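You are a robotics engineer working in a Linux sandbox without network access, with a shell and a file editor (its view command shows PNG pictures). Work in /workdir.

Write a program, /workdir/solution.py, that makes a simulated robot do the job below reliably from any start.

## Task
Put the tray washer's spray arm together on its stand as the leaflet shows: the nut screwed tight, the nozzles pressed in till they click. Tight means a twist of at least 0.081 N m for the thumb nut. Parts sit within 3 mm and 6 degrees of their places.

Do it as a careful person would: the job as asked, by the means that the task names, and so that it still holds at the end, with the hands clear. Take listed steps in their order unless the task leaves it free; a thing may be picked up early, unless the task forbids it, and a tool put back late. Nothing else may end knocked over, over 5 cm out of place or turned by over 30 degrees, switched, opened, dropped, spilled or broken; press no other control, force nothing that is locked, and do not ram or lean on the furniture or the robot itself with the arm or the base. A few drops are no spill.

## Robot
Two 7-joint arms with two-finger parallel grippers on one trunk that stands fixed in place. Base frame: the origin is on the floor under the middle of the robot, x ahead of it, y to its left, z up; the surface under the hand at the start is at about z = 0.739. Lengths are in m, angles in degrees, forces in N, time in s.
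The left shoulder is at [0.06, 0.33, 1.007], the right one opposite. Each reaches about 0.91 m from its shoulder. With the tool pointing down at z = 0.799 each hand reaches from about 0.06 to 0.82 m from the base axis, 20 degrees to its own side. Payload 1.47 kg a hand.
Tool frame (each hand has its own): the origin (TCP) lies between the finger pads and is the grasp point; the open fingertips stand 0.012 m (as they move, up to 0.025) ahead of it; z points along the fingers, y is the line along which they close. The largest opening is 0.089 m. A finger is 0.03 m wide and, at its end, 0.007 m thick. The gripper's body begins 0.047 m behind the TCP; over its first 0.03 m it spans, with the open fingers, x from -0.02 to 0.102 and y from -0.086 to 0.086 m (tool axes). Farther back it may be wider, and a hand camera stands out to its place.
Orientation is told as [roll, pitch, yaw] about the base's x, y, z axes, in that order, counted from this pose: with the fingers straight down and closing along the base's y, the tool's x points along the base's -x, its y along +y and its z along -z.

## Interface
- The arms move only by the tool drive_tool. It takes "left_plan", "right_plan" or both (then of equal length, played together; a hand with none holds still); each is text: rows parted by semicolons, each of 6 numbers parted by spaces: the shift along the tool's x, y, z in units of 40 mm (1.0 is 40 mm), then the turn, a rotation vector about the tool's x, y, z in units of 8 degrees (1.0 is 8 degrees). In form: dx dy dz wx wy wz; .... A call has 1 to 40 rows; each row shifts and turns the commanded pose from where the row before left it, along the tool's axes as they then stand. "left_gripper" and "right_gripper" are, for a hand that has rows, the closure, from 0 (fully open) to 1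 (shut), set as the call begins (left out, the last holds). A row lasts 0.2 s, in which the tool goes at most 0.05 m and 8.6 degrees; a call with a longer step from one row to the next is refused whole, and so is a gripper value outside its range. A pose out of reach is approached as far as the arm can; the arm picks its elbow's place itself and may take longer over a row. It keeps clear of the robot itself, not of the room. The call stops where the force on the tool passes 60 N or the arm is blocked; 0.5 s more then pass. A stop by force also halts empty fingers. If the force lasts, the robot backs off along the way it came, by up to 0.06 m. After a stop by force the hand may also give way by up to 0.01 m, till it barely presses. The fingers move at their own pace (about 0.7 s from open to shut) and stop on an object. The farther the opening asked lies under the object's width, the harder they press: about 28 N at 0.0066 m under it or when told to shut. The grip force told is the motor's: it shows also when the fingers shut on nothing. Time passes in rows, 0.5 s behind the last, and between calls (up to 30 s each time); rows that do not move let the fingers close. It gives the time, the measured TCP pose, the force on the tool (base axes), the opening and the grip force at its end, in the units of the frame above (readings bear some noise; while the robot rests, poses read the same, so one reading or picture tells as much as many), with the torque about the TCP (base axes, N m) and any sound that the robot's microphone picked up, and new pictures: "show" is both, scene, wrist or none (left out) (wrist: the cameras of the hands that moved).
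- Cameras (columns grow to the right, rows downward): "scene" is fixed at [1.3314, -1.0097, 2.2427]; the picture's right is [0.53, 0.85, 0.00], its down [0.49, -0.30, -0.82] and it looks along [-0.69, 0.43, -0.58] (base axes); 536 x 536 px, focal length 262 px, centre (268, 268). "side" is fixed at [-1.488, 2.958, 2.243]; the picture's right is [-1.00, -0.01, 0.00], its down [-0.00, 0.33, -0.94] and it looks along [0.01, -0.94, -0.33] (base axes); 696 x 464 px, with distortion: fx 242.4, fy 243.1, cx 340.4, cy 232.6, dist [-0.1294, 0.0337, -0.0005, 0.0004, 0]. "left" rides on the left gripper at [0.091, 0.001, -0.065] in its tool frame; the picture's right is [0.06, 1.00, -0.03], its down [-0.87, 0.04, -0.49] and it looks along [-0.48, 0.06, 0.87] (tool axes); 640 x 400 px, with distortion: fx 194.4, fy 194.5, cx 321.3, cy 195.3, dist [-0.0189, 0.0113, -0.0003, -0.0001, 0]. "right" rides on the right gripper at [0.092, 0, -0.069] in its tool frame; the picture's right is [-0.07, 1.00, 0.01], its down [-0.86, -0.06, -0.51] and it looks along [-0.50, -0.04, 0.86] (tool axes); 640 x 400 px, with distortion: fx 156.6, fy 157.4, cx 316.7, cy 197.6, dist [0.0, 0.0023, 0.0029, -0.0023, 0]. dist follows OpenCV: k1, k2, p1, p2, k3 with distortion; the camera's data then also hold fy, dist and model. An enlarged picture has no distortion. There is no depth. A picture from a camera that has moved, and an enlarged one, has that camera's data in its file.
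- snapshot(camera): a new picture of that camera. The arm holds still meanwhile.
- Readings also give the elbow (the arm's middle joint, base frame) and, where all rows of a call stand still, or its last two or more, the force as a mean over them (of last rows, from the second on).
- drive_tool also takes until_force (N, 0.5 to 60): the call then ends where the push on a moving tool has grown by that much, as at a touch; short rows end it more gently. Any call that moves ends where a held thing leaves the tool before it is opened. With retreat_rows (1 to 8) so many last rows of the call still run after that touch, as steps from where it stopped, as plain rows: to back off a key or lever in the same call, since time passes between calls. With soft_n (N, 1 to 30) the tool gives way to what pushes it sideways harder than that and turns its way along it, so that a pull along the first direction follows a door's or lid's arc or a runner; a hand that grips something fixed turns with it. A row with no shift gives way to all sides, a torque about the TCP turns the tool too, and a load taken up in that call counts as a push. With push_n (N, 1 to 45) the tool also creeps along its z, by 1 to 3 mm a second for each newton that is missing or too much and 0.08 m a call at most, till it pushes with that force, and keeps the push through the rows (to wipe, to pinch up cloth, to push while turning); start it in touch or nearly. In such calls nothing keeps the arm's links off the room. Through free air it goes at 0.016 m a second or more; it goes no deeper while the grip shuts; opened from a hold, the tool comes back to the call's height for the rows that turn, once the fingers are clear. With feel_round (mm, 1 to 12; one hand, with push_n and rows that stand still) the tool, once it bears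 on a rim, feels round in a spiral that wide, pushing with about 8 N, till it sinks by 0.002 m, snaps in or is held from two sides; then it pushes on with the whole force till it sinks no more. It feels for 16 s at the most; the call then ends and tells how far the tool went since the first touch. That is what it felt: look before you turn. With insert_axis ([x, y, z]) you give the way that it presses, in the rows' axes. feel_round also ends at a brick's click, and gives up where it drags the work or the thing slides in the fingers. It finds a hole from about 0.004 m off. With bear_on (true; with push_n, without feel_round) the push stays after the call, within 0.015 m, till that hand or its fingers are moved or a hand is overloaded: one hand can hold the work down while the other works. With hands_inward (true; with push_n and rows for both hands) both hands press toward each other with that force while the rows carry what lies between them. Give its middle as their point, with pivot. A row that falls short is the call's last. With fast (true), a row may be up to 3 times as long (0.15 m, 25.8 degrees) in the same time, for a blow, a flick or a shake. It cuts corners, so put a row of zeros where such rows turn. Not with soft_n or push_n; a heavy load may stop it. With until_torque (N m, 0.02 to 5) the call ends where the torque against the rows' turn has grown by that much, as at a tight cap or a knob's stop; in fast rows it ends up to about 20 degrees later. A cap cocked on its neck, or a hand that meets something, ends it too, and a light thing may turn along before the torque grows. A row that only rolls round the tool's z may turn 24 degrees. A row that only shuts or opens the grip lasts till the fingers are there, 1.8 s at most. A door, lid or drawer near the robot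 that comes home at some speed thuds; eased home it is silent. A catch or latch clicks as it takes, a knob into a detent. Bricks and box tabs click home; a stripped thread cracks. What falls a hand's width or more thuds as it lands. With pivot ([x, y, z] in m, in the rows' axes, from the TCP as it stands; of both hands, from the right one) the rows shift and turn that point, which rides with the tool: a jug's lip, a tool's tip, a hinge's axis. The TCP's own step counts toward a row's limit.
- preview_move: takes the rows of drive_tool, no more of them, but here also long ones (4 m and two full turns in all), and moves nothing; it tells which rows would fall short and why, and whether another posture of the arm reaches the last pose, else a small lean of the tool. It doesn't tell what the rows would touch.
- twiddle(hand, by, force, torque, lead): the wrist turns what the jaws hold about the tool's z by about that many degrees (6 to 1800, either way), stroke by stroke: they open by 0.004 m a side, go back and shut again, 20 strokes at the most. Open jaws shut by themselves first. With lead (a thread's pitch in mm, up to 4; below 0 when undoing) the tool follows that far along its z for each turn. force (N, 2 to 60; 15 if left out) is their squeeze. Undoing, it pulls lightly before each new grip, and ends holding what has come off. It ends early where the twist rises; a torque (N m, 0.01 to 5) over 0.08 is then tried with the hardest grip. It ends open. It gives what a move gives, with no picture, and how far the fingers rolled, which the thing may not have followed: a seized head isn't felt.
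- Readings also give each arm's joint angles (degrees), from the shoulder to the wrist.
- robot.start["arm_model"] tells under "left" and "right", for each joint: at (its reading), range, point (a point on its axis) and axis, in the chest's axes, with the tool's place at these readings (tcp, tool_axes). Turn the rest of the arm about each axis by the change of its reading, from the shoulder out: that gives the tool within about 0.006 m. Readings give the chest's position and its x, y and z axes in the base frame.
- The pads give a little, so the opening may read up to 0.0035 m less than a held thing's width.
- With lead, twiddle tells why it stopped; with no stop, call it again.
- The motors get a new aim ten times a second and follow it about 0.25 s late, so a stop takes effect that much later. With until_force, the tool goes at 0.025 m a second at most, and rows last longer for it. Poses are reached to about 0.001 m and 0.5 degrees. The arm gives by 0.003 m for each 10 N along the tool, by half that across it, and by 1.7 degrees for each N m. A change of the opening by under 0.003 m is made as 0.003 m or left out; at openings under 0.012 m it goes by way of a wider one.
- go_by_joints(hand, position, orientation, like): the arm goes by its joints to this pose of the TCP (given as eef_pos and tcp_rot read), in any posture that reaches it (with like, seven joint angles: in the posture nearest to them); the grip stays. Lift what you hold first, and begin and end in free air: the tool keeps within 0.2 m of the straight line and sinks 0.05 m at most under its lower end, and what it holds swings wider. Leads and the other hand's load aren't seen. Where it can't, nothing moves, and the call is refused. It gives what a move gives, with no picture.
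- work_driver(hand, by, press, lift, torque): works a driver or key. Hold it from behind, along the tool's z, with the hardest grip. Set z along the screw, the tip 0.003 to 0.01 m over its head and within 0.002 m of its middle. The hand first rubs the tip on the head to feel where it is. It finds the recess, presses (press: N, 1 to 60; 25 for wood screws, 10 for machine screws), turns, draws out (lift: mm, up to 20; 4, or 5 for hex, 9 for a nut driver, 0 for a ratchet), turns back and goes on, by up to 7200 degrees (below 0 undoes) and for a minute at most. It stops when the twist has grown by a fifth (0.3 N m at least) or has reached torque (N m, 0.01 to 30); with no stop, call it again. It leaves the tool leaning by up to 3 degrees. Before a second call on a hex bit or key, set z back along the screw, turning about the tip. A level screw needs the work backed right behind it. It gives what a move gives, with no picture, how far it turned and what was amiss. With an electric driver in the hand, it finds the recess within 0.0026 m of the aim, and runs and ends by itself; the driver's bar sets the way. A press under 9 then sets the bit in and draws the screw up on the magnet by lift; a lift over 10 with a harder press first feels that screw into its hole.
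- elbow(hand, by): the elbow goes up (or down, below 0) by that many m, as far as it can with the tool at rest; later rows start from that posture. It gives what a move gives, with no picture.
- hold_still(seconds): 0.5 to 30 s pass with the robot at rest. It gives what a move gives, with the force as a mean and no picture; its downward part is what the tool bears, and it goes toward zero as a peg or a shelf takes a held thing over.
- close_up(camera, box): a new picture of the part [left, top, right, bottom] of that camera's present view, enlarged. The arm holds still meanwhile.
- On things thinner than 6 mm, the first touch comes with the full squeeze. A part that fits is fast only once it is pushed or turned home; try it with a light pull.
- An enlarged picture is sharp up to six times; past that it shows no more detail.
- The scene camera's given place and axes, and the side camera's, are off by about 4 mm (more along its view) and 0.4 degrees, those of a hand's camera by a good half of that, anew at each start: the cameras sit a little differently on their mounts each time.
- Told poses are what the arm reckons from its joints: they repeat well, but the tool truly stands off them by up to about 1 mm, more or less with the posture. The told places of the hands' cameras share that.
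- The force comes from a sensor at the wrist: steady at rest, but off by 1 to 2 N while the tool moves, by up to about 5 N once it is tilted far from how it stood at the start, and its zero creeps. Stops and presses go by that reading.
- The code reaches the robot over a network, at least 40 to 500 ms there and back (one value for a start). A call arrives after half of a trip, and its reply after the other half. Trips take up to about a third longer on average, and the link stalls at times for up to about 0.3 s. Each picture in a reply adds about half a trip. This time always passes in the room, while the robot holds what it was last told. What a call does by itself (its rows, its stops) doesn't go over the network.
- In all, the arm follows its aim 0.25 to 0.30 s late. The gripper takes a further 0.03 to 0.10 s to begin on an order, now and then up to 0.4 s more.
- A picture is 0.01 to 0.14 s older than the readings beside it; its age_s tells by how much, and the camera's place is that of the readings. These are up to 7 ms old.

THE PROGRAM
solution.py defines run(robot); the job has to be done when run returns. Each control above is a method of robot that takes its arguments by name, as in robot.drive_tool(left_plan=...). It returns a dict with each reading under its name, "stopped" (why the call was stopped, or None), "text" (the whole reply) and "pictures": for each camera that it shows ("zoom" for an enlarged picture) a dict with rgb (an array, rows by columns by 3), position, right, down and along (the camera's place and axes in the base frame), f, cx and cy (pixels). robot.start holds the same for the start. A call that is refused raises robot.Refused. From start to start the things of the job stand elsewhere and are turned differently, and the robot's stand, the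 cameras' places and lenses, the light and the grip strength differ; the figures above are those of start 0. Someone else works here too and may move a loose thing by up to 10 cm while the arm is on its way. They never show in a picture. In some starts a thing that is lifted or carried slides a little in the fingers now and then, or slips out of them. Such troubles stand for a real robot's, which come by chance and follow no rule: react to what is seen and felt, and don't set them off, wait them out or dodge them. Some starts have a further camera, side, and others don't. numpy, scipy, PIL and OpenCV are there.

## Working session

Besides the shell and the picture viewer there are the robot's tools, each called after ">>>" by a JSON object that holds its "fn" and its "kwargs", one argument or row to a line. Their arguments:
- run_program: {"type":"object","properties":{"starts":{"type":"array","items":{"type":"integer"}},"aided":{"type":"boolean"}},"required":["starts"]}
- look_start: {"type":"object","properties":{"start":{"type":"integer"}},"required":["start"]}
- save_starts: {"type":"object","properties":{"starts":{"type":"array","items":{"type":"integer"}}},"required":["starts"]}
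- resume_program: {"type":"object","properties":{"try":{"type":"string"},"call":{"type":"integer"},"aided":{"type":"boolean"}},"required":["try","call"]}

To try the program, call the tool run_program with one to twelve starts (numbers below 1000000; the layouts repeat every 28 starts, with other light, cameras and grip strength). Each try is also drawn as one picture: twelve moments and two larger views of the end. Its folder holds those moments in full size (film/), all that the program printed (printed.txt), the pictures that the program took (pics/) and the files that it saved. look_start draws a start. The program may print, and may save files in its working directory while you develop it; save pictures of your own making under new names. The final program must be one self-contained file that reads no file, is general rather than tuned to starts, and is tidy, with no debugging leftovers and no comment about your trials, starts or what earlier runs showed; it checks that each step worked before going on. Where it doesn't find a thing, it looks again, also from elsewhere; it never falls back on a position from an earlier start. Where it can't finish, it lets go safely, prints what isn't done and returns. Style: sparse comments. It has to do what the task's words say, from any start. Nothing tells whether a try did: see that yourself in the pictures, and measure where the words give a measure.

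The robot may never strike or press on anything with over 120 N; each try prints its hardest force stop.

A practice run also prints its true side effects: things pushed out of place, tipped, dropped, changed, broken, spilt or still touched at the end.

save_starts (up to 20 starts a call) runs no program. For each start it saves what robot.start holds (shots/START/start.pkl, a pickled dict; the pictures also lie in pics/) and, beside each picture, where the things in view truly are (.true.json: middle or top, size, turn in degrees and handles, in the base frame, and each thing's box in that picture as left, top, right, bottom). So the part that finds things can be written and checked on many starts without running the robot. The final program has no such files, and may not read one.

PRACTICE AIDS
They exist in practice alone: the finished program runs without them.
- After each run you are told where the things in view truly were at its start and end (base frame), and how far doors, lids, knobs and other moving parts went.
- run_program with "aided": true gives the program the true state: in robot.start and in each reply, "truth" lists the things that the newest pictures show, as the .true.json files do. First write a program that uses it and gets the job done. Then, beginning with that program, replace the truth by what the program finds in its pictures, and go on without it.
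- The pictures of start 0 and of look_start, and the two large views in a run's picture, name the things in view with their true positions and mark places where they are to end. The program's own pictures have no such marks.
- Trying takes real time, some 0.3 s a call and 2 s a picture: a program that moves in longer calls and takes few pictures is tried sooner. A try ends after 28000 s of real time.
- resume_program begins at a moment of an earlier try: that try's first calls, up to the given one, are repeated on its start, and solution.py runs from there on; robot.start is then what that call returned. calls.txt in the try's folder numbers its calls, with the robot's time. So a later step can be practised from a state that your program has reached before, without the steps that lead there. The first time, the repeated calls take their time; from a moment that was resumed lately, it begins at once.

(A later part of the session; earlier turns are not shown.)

```bash
cd /workdir && nproc; cat build.sh; cat dev/plan2.py; sed -n 285,330p src/i_bench.py; sed -n 1,130p src/j_fetch.py
```

```text
2
#!/bin/sh
cd /workdir && cat src/*.py "$@" > solution.py && python3 -m py_compile solution.py && wc -l solution.py
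exec(open('/workdir/dev/lib.py').read())
import os,multiprocessing as mp,types,io,contextlib,collections,traceback
cv2.setNumThreads(1)
if not os.path.exists('/workdir/dev/layouts.pkl'):
    ds={int(d.split('start')[1])%28:d for d in sorted(glob.glob('/workdir/runs/0[3-9]*')) if os.path.exists(d+'/shots.pkl') and 'read_leaflet' in open(d+'/log.txt').read(9000) and 'explore' in open(d+'/log.txt').read(200)}
    L={}
    for k,d in ds.items():
        J=rebuild(os.path.basename(d)); z=UP*(.739-J.table)
        L[k]=dict(stand=J.stand.foot+z,leaflet=J.leaflet.pose,clutter=J.clutter+z,loose=[(p.name,p.foot+z,bearing(p.axes[:,0])) for p in J.loose],scale=J.scale)
    pickle.dump(L,open('/workdir/dev/layouts.pkl','wb'))
L=pickle.load(open('/workdir/dev/layouts.pkl','rb')); START=pickle.load(open('/workdir/shots/0/start.pkl','rb'))
def layout(seed):
    r=np.random.default_rng(seed); keys=sorted(L)
    if seed<len(keys): l=L[keys[seed]]; s=l['scale']; return Part('stand',l['stand'],s),Leaflet(*l['leaflet'],.739),l['clutter'],[Part(n,f,s,turn(UP,y)) for n,f,y in l['loose']],s
    far=r.random()<.35; fam=[k for k in keys if (k in(0,1,3,16,27))==far]; s=r.uniform(.975,1.045); pick=lambda:L[r.choice(fam)]; jit=lambda:at_height(r.normal(0,.015,3),0)
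    while True:
        moved=r.integers(10); push=lambda i:heading(r.uniform(0,360))*r.uniform(.04,.1)*(i==moved)
        st=Part('stand',pick()['stand']+jit()+push(0),s); x,y,f,w=pick()['leaflet']; j=jit(); lf=Leaflet(x+j[0],y+j[1],f+r.normal(0,3),w,.739); cl=pick()['clutter']
        groups=[balls(at_height(st.foot,0),.085*s),balls(lf.solid(.011)[::3]*[1,1,0],.011),balls(np.vstack([cl*[1,1,0],[9,9,0]]),0)]; loose=[]
        for i,names in enumerate((['bar'],['yellow'],['black'],['green'],['red','blue'])):
            ps=[Part(n,f,s,turn(UP,y)) for n,f,y in pick()['loose'] if n in names]; c=np.mean([p.foot for p in ps],0); d=jit()+push(i+1); T=turn(UP,r.normal(0,8)); ps=[p.moved(d,T,c) for p in ps]; loose+=ps
            g=np.vstack([p.solid() for p in ps])*[1,1,0,1]; g[:,3]+=.015*(i==4); groups.append(g)
        if all((cdist(a[:,:3],b[:,:3])-a[:,3:]-b[:,3]).min()>.012 for a,b in itertools.combinations(groups,2)) and max(p.foot[0] for p in loose)<.9 and st.foot[0]<.77: return st,lf,cl,loose,s
class Fake:
    Refused=KeyboardInterrupt; start=START; span=0
    def put(s,h,p,R,q):
        return {f'{h}_eef_pos':p,f'{h}_tcp_rot':Rotation.from_matrix(R@TOOL_DOWN).as_euler('xyz',degrees=True),f'{h}_joint angles':np.degrees(q),'stopped':None}
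    def go_by_joints(s,hand,position,orientation,like): return {f'{hand}_eef_pos':position,f'{hand}_tcp_rot':orientation,f'{hand}_joint angles':like,'stopped':None}
    def drive_tool(s,**k):
        H=s.J.hands['right_plan' in k]; h=H.name; p,R=H.pose; q=H.joints
        for row in k[h+'_plan'].split(';'):
            v=np.array(row.split(),float); p=p+R@v[:3]*.04; R=R@rot(np.radians(v[3:]*8)); n=H.arm.solve(q,(p,R)); q=q if n is None else n
        if n is None: s.J.notes['stretch']+=1
        o=s.put(h,p,R,q)
        if h+'_gripper' in k: o[h+'_width']=max(s.span,(1-k[h+'_gripper'])*WIDEST)
        return o
fit_part=lambda v,p,*a,**k:(p,.6)
Hand.look=lambda s,p=None:types.SimpleNamespace(origin=s.camera().origin,pose=s.pose)
Leaflet.fitted=lambda s,*a:(s,1); Leaflet.read=staticmethod(lambda s:(['yellow','black'],['blue','red'],['red']+['blue']*4+['red']))
class Sim(Job):
    def unblocked(s,v,*a): return v
    def sight(s,h,p): return p
    def examine(s,g): return g
    def stands_in(s,seat): return s.standing==len(s.mounted)
    def rise_over(s,h,seat): return 0
    def lower(s,h,z): h.shift(UP*(z-h.pose[0][2])); return True
    def stroke(s,h,nut,span,idle): span and h.swing(nut.foot,-span,7.5); return span
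    def press(s,h,hover,mouth,limit): s.rig.clicks+=limit>19; s.standing=len(s.mounted); h.shift(-UP*.012); return .012
    def close_on(s,h,p,pose): s.rig.robot.span=p.span(pose); super().close_on(h,p,pose); s.rig.robot.span=0; s.notes['lean']=max(s.notes['lean'],round(angle_between(-pose[1][:,2],UP)))
    def draw_in(s,n): s.slide=n; s.notes[type(n).__name__]+=1; super().draw_in(n)
    def look_round(s,h,p): s.loose[s.loose.index(p)]=s.slide.bar_at(s.r.uniform(.92,1.05))
    def put_down(s,h): s.notes['put']+=1; super().put_down(h)
    def plan_bar_turn(s,b): r=super().plan_bar_turn(b); s.notes['turn']+=bool(r); return r
    def plan_push(s,seat,k): r=super().plan_push(seat,k); s.notes['nohelp']+=abs(k)>140 and not r[2]; return r
    def back_off(s): s.notes['retry']+=1; super().back_off()
    def explore(s):
        for h in s.hands: pose=(np.array([.5,.23*h.side,1.15]),tool_axes(240*h.side,10)); s.rig.state.update(s.rig.robot.put(h.name,*pose,h.arm.elbow_up(pose)))
        s.measure_stand()
def make(seed):
    F=Fake(); J=F.J=Sim(F); J.notes=collections.Counter(); J.standing=0; J.r=np.random.default_rng(seed); J.stand,J.leaflet,J.clutter,J.loose,J.scale=layout(seed); return J
def one(seed):
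    J=make(seed); o=io.StringIO()
    try:
        with contextlib.redirect_stdout(o): J.assemble()
    except Exception: o.write(traceback.format_exc(-2)[-300:])
    far=lambda p:round(min(norm((p.foot-h.arm.shoulder)[:2]) for h in J.hands),2)
    return seed,o.getvalue().split('. Not')[0].strip(),{k:int(v) for k,v in J.notes.items() if v},J.stand.foot[:2].round(2),far(J.stand),len(J.mounted)
if __name__=='__main__':
    a=list(map(int,sys.argv[1:])); R=mp.Pool(os.cpu_count()).map(one,range(*a) if len(a)==2 else a,1)
    print('ok',sum('assembled' in r[1] for r in R),'of',len(R),{k:sum(k in r[2] for r in R) for k in('Nudge','Drag','turn','put','retry','nohelp','stretch')})
    for r in R:
        if 'assembled' not in r[1]: print(*r)
    def examine(self, guess):
        """The small part near this guess, however it lies and on whatever, as seen from two sides; or None."""
        views = []
        for _ in range(2):
            hand = self.go_and_look(guess.middle + UP * 0.013, [view.origin for view in views])
            views.append(self.look_closely(hand, guess))
        middle = triangulate(views, guess.name, guess.middle)
        if middle is None:
            return None
        seen, quality = fit_attitude(views, Part(guess.name, middle - UP * guess.height / 2, self.scale))
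        if quality < 0.3 or not any(coloured(view, seen) for view in views):
            return None
        gap = seen.skin()[:, 2].min() - self.table
        return seen.moved(-UP * gap * (gap < 0.003))

    def note_loose(self, part):
        if part:
            self.loose = [part] + [other for other in self.loose if norm(other.middle - part.middle) > 0.014]

    def lying(self, name):
        return [part for part in self.loose if part.name == name]

    def in_sight(self, name):
        """Whether such a part is known to lie loose or to be held."""
        return self.lying(name) or any(hand.held for hand in self.hands)

    def confirm(self, hand, part):
        """The part measured from close by, if it still lies where it was noted; else the notes are put right."""
        seen = self.sight(hand, part)
        if seen is None:
            self.mistaken.append(part)
            self.look_round(hand, part)
            return None
        self.loose[self.loose.index(part)] = seen
        return seen if norm(seen.foot - part.foot) < 0.012 else None

    def look_round(self, hand, part):
        self.loose.remove(part)
        view = self.unblocked(hand.look(), hand, self.mounted)
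        names = ("red", "blue") if part.kind == "nozzle" else (part.name,)
        self.take_stock([view], Area(part.foot, 0.32 if part.kind == "bar" else 0.2, 0.002), names)


# ---------------------------------------------------------------- picking parts up

TIP_HEIGHT = {"ring": 0.002, "nut": 0.004, "bar": 0.003, "nozzle": 0.0135}
FLANK = {"ring": (1, 10), "nut": (5, 14), "nozzle": (11, 21)}
GRASP_LEANS = (0, -10, -20, -30, -40, -50, 12, 24)
PLAY = 0.014
HOVER = 0.055


def grasp_pose(part, yaw, lean):
    """Leaning fingers take the part near their lower corner."""
    R = tool_axes(yaw, lean)
    x = 0.01 * np.clip(lean / 25, -1, 1)
    tips = part.foot + UP * (TIP_HEIGHT[part.kind] + (0.015 - abs(x)) * np.sin(np.radians(abs(lean))))
    return tips - R @ [x, 0, tip_length(part.width)], R


def astride(bar, along, yaw, lean):
    return grasp_pose(bar.moved(bar.at([along, 0, 0]) - bar.foot), bearing(bar.axes[:, 0]) + yaw, lean)


def corner_pose(corner, yaw, lean):
    """The pose that has the fingertips' lower corner at this point."""
    R = tool_axes(yaw, lean)
    return corner - R @ [0.015 * np.sign(lean), 0, tip_length(0)], R


def upright_lean(held):
    up = held.axes[:, 2]
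    return np.degrees(np.arctan2(-up[0], -up[2]))


def set_pose(held, foot, yaw):
    """The pose that stands the held part upright with its foot there."""
    R = tool_axes(yaw, upright_lean(held))
    return foot - R @ held.foot, R


def rest_pose(held, place, yaw, lean):
    """The pose that rests the held part at this place: as upright as the hand can set it, else at this lean."""
    if abs(held.axes[1, 2]) < 0.15:
        lean = next(angle for angle in wrap(upright_lean(held) + np.array([0, 90, -90, 180])) if -66 < angle < 37)
    R = tool_axes(yaw, lean)
    lowest = min((held.skin() @ R[2]).min(), R[2, 2] * tip_length(held.width) - 0.015 * abs(R[2, 0]) - 0.0015)
    return place - at_height(R @ held.middle, lowest), R


def yaws(part):
    return bearing(part.axes[:, 0]) + (np.array([0, 180]) if part.kind == "bar" else np.arange(0, 360, 15))


def fallen_grasps(part):
    """(Cost, pose) pairs for a part that does not stand; those that cannot stand it up at once cost more."""
    floor, up = part.skin()[:, 2].min(), part.axes[:, 2]
    flank = part.at(grid([0], [0], np.linspace(*FLANK[part.kind], 5)))
    for yaw, lean, ahead, lift in grid(bearing(up) + np.arange(0, 360, 15), (0, -10, -20, -30, -40, -56, -62, 24),
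                                       np.arange(-0.0125, 0.015, 0.003), (0.002, 0.007, 0.012)):
        R = tool_axes(yaw, lean)
        tips = at_height(part.middle + heading(yaw) * ahead, floor + lift + 0.015 * abs(R[2, 0]))
        endways = abs(R[:, 1] @ up)
        x, _, z = (((flank if endways < 0.1 else part.middle) - tips) @ R).T
        cover = np.minimum(0.015 - np.abs(x), -z).max()
        if cover > 0.003:
            pose = (tips - R[:, 2] * tip_length(part.width), R)
            held = part.carried(pose, ORIGIN)
            rested = held.carried(ORIGIN, rest_pose(held, ORIGIN[0], 0, lean))
            yield (3 * ramp(cover, 0.008, 0.003) + 3 * (0.1 < endways < 0.99) + 9 * (1 - rested.axes[2, 2])
                   + 3 * rested.skin()[:, 2].min() / MM), pose


class Nudge:
    """Swinging one end of a bar that lies too far out nearer, with the shut fingers hooked behind it."""

    HOOK_HEIGHT = 0.01

    def __init__(self, hand, bar, along, degrees):
        self.hand, self.bar, self.along, self.degrees = hand, bar, along, degrees
        self.far_side = np.sign(bar.axes[:, 1] @ (bar.foot - hand.arm.shoulder))
        self.length = np.radians(degrees) * (abs(along) + 150) * MM
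        self.lead_in = -0.008 / self.length
        self.opening, self.leans = 0, None

    def bar_at(self, share):
        end = np.sign(self.along)
        return self.bar.moved(rotation=turn(UP, -end * self.far_side * self.degrees * share),
                              about=self.bar.at([-150 * end, 0, 0]))

    def pose(self, share, lean):
        bar = self.bar_at(share)
        point, out = bar.at([self.along, 0, 0]), bar.axes[:, 1] * self.far_side
        askew = np.radians(np.clip(wrap(bearing(point - self.hand.arm.shoulder) - bearing(out)), -50, 50))
        overhang = (bar.height - self.HOOK_HEIGHT) * np.tan(np.radians(-lean)) * np.cos(askew)
        corner = point + UP * self.HOOK_HEIGHT + out * (bar.width / 2 + overhang + 0.008 * abs(np.sin(askew)))
        return corner_pose(corner, bearing(out) + np.degrees(askew) + 180, lean)

    def plan(self, obstacles, table):
        def easiest(share):
            return cheapest([(-lean / 15, lean) for lean in range(-10, -61, -5)], lambda lean: self.hand.strain(
                [raised(self.pose(share, lean), by) for by in (0, HOVER)], obstacles, table, 0))

        costs, self.leans = zip(easiest(self.lead_in), easiest(0.5), easiest(1))
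        return max(costs)

    def path(self):
        return [self.pose(share, np.interp(share, [0, 0.5, 1], self.leans))
                for share in np.linspace(self.lead_in, 1, min(40, 16 + int(self.length / 0.008)))]


class Drag:
    """Sliding a bar whose middle cannot be gripped over the table, held near one end."""

    def __init__(self, hand, bar, way, length):
        self.hand, self.bar, self.way, self.length = hand, bar, way, length
        self.opening, self.grasp = bar.width + PLAY, None

    def bar_at(self, share):
        return self.bar.moved(self.bar.axes @ heading(self.way) * self.length * share)

    def pose(self, share, grasp):
        return astride(self.bar_at(share), *grasp)

    def plan(self, obstacles, table):
        cost, self.grasp = cheapest(
            [(abs(along) / 100 - lean / 15, (along, yaw, lean))
             for along, yaw, lean in grid((-140, -95, -50, 50, 95, 140), (0, 180), (0, -15, -30, -45))],
            lambda grasp: self.hand.strain([raised(self.pose(share, grasp), by) for by in (0, HOVER) for share in (0, 1, 0.5)],
                                           obstacles, table, self.opening))
        return cost
```

```bash
cd /workdir && cat src/k_job.py
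```

```text
# ---------------------------------------------------------------- the job

TIGHT = 0.105
GRIPPED_PRESS, HARD_PRESS, HARDEST_PRESS = 19, 49, 59
BAR_SAG = 0.075


class Job(Fetcher):
    def spindle_seat(self, name):
        return Part(name, self.mounted[-1].top if self.mounted else self.stand.at([0, 0, COLLAR]), self.scale)

    def socket_seat(self, name, socket):
        bar = self.on_stand("bar")
        return Part(name, bar.at([socket, 0, HEIGHT["bar"] - STEM]), self.scale, bar.axes)

    def bar_seats(self):
        seats = [self.spindle_seat("bar").moved(rotation=turn(UP, yaw)) for yaw in range(0, 180, 10)]
        costs = [self.awkwardness(seat) for seat in seats]
        if min(costs) == np.inf:
            raise Trouble("there is no room for the bar on the stand")
        return [(cost - min(costs), seat) for cost, seat in zip(costs, seats) if cost < np.inf]

    def aim_at_socket(self, hand, seat):
        bar = self.on_stand("bar")
        along = (seat.foot - bar.foot) @ bar.axes
        view = self.unblocked(hand.look(seat.at(grid([-62, 62], [-30, 30], [STEM]))), hand, self.mounted[2:])
        turned, _ = fit_part([view], bar, level(0.001), [UP * 0.15])
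        seen, quality = fit_part([view], turned, level(0.002), [UP * 0.015], about=seat.middle)
        if quality < 0.25:
            raise Trouble("the bar is not seen on its stand")
        self.note_bar(turned)
        return Part(seat.name, seen.foot + seen.axes @ along, self.scale, turned.axes)

    def rise_over(self, hand, seat):
        """How far over this seat a picture shows its part; infinite if it is not there."""
        if seat.kind == "bar":
            seen = self.sight_bar(hand, seat)
            return seen.foot[2] - seat.foot[2] if seen else np.inf
        view = hand.look(seat.skin(18))
        seen, quality = fit_part([view], seat.moved(UP * 0.004), [UP * 0.008, view.pose[1][:, 1] * 0.002],
                                 above=STEM - 0.1 if seat.kind == "nozzle" else -1)
        return seen.foot[2] - seat.foot[2] if quality > 0.25 and coloured(view, seen) else np.inf

    # ---- stacking on the spindle

    def present(self, hand, seats, aim):
        """Brings the held part just over one of its seats; gives that seat and the pose at which it would be home."""
        self.check_grip(hand)
        _, choice = self.choose_setting(hand, hand.held, seats)
        if choice is None:
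            self.put_down(hand)
            raise Trouble(f"the {seats[0][1]} has to be gripped anew")
        seat, pose = choice
        self.bring(hand, self.over(seat, pose))
        seen = aim(hand, seat)
        self.check_grip(hand)
        home = set_pose(hand.held, seen.foot, tool_yaw(pose))
        if norm((home[0] - hand.pose[0])[:2]) > 0.008:
            hand.shift(at_height(home[0] - hand.pose[0], 0))
        hand.settle(raised(home, self.entry(seat) + 0.004))
        return seat, home

    def lower(self, hand, height):
        """Lowers the held part till it rests, giving way sideways or trying nearby; gives whether it got this low."""
        rest, (aim, R) = hand.force, hand.pose
        for aside in [np.zeros(3)] + [heading(angle) * 0.002 for angle in range(0, 360, 90)]:
            hand.settle((at_height(aim + aside, hand.pose[0][2]), R), 0.001)
            for _ in range(3):
                hand.shift(UP * min(height - 0.007 - hand.pose[0][2], -0.001), 0.003, until_force=6)
                if hand.pose[0][2] <= height:
                    return True
                for _ in range(3):
                    hand.shift(at_height(np.clip(0.3 * (hand.force - rest), -1, 1), -2) * MM)
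                load = (hand.force - rest)[2]
                hand.shift(UP * max(0.0, load) * 0.6 * MM)
                if load > 4 and hand.pose[0][2] > height:
                    break
            hand.shift(UP * 0.005)
        return False

    def thread(self, name, again):
        seats = self.bar_seats() if name == "bar" else [(0, self.spindle_seat(name))]
        seat = seats[0][1]
        slack = self.entry(seat) - 0.002 if seat.kind == "nut" else 0.0035

        def in_place(hand):
            return self.rise_over(hand, self.aim_at_spindle(hand, seat)) < slack + 0.003

        if not again or self.in_sight(name) or not in_place(self.go_and_look(self.stand.top)):
            hand = self.fetch(name, lambda: seats)
            seat, home = self.present(hand, seats, self.aim_at_spindle)
            if not self.lower(hand, home[0][2] + slack):
                raise Trouble(f"the {seat} does not go down the spindle")
            self.let_go(hand, self.entry(seat) + 0.035)
            if seat.kind == "nut" and not in_place(hand):
                raise Trouble("the nut is not seen on the spindle")
        self.mounted.append(self.centred(seat))
        if again and name == "bar":
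            self.find_bar(self.last_goal[0])

    # ---- the nut

    def plan_strokes(self, nut):
        """The hand, lean, middle yaw and span of the longest easy stroke round the nut."""
        def strain(option):
            hand, lean, middle, span = option
            poses = [grasp_pose(nut, middle + span * k / 6, lean) for k in (3, -3, 2, -2, 1, -1, 0)]
            return hand.strain(poses + [raised(poses[-1], HOVER)], obstacles, self.table, nut.width + PLAY)

        obstacles, options = self.obstacles(self.stand, *self.mounted), []
        for hand, lean, span, aside in itertools.product(self.hands, range(0, -41, -6), (220, 180, 130, 96, 72, 48),
                                                         (0, -30, 30)):
            yaw = bearing(nut.foot - hand.arm.shoulder) + 180 + aside
            pose = grasp_pose(nut, yaw, lean)
            options.append((400 / span - lean / 10 + hand.effort(pose) / 2 + self.misgiving(hand, pose),
                            (hand, lean, yaw, span)))
        _, choice = cheapest(options, strain)
        if choice is None:
            raise Trouble("no hand can turn the nut")
        return choice

    def stroke(self, hand, nut, span, idle):
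        """Grips the nut, turns it clockwise till it binds and on in small steps; gives the twist that it bore."""
        hand.grip(0)
        if abs(hand.opening - nut.width) > 0.005:
            hand.grip(nut.width + 0.01)
            raise Trouble("the fingers missed the nut")
        twists = [idle]
        if not span or hand.swing(nut.foot, -span, 7.5, until_torque=0.08)["stopped"]:
            for count in range(12):
                hand.swing(nut.foot, -2, 2)
                twists.append(hand.twist(nut.foot))
                last = np.array(twists[-3:]) - idle
                if last[-1] > 1.6 * TIGHT or last.min() > 1.2 * TIGHT or count > 2 and last.max() < 0.025:
                    break
        hand.grip(nut.width + 0.01)
        return max(twists) - hand.twist(nut.foot)

    def tighten(self, again):
        if again:
            self.find_bar()
        nut = self.on_stand("nut")
        hand, lean, middle, span = self.plan_strokes(nut)
        hand.grip(nut.width + 0.01)
        self.bring(hand, raised(grasp_pose(nut, middle, lean), HOVER))
        nut = self.aim_at_spindle(hand, nut)
        rise = self.rise_over(hand, nut)
        if rise == np.inf:
            raise Trouble("the nut is not seen on the spindle")
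        for height in (0.03, 0):
            hand.settle(raised(grasp_pose(nut, middle, lean), height), 0.001)
        idle = hand.twist(nut.foot)
        tight = rise < 0.003 and self.stroke(hand, nut, 0, idle) > TIGHT
        for _ in range(3600 // span):
            if not tight:
                hand.swing(nut.foot, span / 2 - wrap(tool_yaw(hand.pose) - middle), 18, fast=True)
                hand.settle(grasp_pose(nut, middle + span / 2, lean), 0.0015, tries=2)
                tight = self.stroke(hand, nut, span, idle) > TIGHT
        hand.swing(nut.foot, wrap(middle - tool_yaw(hand.pose)), 8)
        hand.shift(UP * HOVER)
        if not tight or self.rise_over(hand, self.aim_at_spindle(hand, self.on_stand("nut"))) > 0.003:
            raise Trouble("the nut is not screwed home")
        self.find_bar(hand)

    # ---- the nozzles

    def press(self, hand, hover, mouth, limit):
        """Presses from this pose toward a socket's mouth till it clicks, then eases off; gives how far the tool sank.

        The bar sags and spins freely and the arm bends under load, so each short step steers the tool back.
        Harder pushes are brief, since the arm will not stay bent that far, and circle so that the stem does not jam.
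        """
        def push():
            return (hand.force - rest)[2]

        def step(down):
            p, sideways = hand.pose[0], (hand.force - rest) @ outward
            out = np.clip(0.25 * sideways, -1.5, 1.5) * MM if push() > 1.5 else (start - p) @ outward
            goal = p - UP * down + across * ((start - p) @ across) + outward * out
            hand.drive(hand.rows([(goal, R)]))
            return np.r_[goal - hand.pose[0], rot_vector(R @ hand.pose[1].T)]

        def sunk():
            return start[2] - hand.pose[0][2] - BAR_SAG * norm(lever)

        def resists():
            return self.rig.clicks == clicks and sunk() < 0.0145

        (start, R), rest, clicks = hover, hand.force, self.rig.clicks
        lever = at_height(mouth - self.stand.foot, 0)
        outward, across, bend = unit(lever), np.cross(UP, unit(lever)), np.zeros(6)
        while resists() and push() < GRIPPED_PRESS and norm(bend[:3]) < 0.022:
            bend = bend * (push() > 1.5 or norm(bend[:3]) > 0.002) + step(0.003)
        give = bend / max(push(), 10)
        for force in range(GRIPPED_PRESS, limit + 1, 5):
            if resists() and sunk() > 0.004:
                hand.worry(give * np.clip(force - push(), 0, 0.045 / norm(give[:3])), 1 + (force > GRIPPED_PRESS))
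        depth = sunk()
        for _ in range(20):
            if push() > 4:
                step(-0.004)
                depth = max(depth, sunk())
        hand.shift(UP * (0.001 + 0.4 * BAR_SAG * norm(lever)))
        return depth

    def stands_in(self, seat):
        """Whether a nozzle stands in this socket; one that lies there otherwise is noted as loose."""
        seen = self.examine(seat.moved(UP * 0.004))
        standing = seen and seen.upright and norm((seen.foot - seat.foot)[:2]) < 0.005 \
            and seen.foot[2] - seat.foot[2] < 0.0092
        if not standing:
            self.note_loose(seen)
        return standing

    def insert(self, name, socket):
        def seats():
            return [(0, self.socket_seat(name, socket))]

        hand = self.fetch(name, seats)
        seat, home = self.present(hand, seats(), self.aim_at_socket)
        clicks, gripped = self.rig.clicks, hand.held
        sunk = self.press(hand, raised(home, self.entry(seat) + 0.004), hand.holding().foot, GRIPPED_PRESS)
        if self.rig.clicks == clicks:
            self.check_grip(hand)
            slid = home[1][2] @ (hand.held.foot - gripped.foot)
            if sunk - max(0.0, slid - 0.002) < 0.0062 or angle_between(hand.holding().axes[:, 2], UP) > 14:
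                raise Trouble(f"the {seat} missed its socket")
        self.let_go(hand, 0.05)
        return hand

    def plan_touch(self, hand, point, directions, obstacles):
        """The easiest (cost, pose) that has the shut fingertips at this point."""
        poses = [(lean, corner_pose(point, yaw, lean)) for yaw in directions for lean in (0, -10, -20, -30, -40)]
        return cheapest([(hand.effort(pose) / 2 - lean / 7 + self.misgiving(hand, pose), pose) for lean, pose in poses],
                        lambda pose: hand.strain([pose, raised(pose, 0.04)], obstacles, self.table, 0))

    def plan_push(self, seat, socket):
        """The hand and pose that press a nozzle, and a pose over the bar's far half at which the other hand keeps
        the stand from tipping, if that is needed and can be done."""
        bar, plans = self.on_stand("bar"), []
        for hand in self.hands:
            cost, pose = self.plan_touch(hand, seat.top, yaws(seat), self.obstacles(self.stand, *self.mounted))
            extra, stop = 0, None
            if pose and abs(socket) == SOCKETS[-1]:
                point = bar.at([-np.sign(socket) * np.mean(SOCKETS[-2:]), 0, HEIGHT["bar"] + 4])
                extra, stop = self.plan_touch(self.other(hand), point, yaws(bar) + 90,
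                                              np.vstack([self.obstacles(self.stand, bar), hand.solid(pose)]))
            plans.append((cost + min(extra / 3, 6), (hand, pose, stop)))
        return min(plans, key=lambda plan: plan[0])[1]

    def push_home(self, name, socket):
        """Presses a nozzle that stands in its socket with the shut fingertips."""
        seat = self.socket_seat(name, socket)
        hand, pose, stop = self.plan_push(seat, socket)
        if pose is None:
            raise Trouble(f"no hand can press the {seat}")
        hand.grip(0.03)
        self.bring(hand, raised(pose, 0.04))
        seen = self.sight(hand, seat.moved(UP * 0.004))
        if not seen or norm((seen.foot - seat.foot)[:2]) > 0.009:
            raise Trouble(f"the {seat} does not stand in its socket")
        hand.grip(0)
        helper = self.other(hand)
        if stop:
            helper.grip(0)
            self.travel(helper, raised(stop, 0.04))
            helper.settle(raised(stop, 0.025), 0.001)
            helper.shift(stop[0] - helper.pose[0], 0.004, until_force=4)
        hover = (pose[0] + at_height(seen.foot - seat.foot, 0.013), pose[1])
        hand.settle(hover, 0.0015)
        self.press(hand, hover, seen.top, HARDEST_PRESS if len(self.failed) > 1 else HARD_PRESS)
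        for used in [hand, helper] if stop else [hand]:
            used.shift(UP * 0.04)
            used.grip(0.03)
        return hand

    def press_in(self, name, socket, again):
        clicks = self.rig.clicks
        if not again or self.find_bar().held or not self.stands_in(self.socket_seat(name, socket)):
            hand = self.insert(name, socket)
        if self.rig.clicks == clicks:
            hand = self.push_home(name, socket)
        if self.rig.clicks == clicks:
            raise Trouble(f"a {name} nozzle did not click")
        self.mounted.append(self.socket_seat(name, socket))
        self.find_bar(hand)

    def steps(self):
        rings, order, colours = self.read_leaflet()
        for name in (rings[0], "bar", rings[1], "green"):
            yield f"putting on the {self.lying_at(name, UP)}", partial(self.thread, name)
        yield "screwing the nut tight", self.tighten
        for name in order:
            for socket, colour in sorted(zip(SOCKETS, colours), key=lambda pair: abs(pair[0])):
                if colour == name:
                    yield f"pressing in a {name} nozzle", partial(self.press_in, name, socket)
        yield "trying the nut once more", self.tighten

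    def back_off(self):
        """After a trouble, lifts the working hand clear and notes the pose that did not work out."""
        hand, pose = self.last_goal
        self.failed.append((hand, pose))
        if norm((pose[0] - hand.pose[0])[:2]) < 0.03 and hand.pose[0][2] < pose[0][2] - 0.005:
            hand.shift(UP * (pose[0][2] - hand.pose[0][2]), 0.004, until_force=15)

    def persist(self, step):
        self.failed, self.berth = [], BERTH
        for attempt in itertools.count():
            try:
                if attempt:
                    self.back_off()
                if attempt in (2, 4, 6) and self.last_goal[0].held:
                    self.put_down(self.last_goal[0])
                return step(attempt > 0)
            except Trouble as trouble:
                if attempt == 7 or isinstance(trouble, Missing):
                    raise

    def withdraw(self):
        for hand in sorted(self.hands, key=lambda hand: not hand.held):
            with suppress(Trouble):
                if hand.held:
                    self.back_off()
                    self.put_down(hand)
            with suppress(Trouble):
                if hand.held:
                    hand.shift(-UP * 0.2, 0.005, until_force=4)
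                    self.let_go(hand, 0.08)
                self.park(hand)

    def assemble(self):
        to_do = [("the whole assembly", None)]
        try:
            self.explore()
            to_do = list(self.steps())
            while to_do:
                self.persist(to_do[0][1])
                to_do.pop(0)
            print("The spray arm is assembled.")
        except Trouble as trouble:
            print(f"Stopped: {trouble}. Not done: {', '.join(what for what, _ in to_do)}.")
        self.withdraw()


def run(robot):
    Job(robot).assemble()
```

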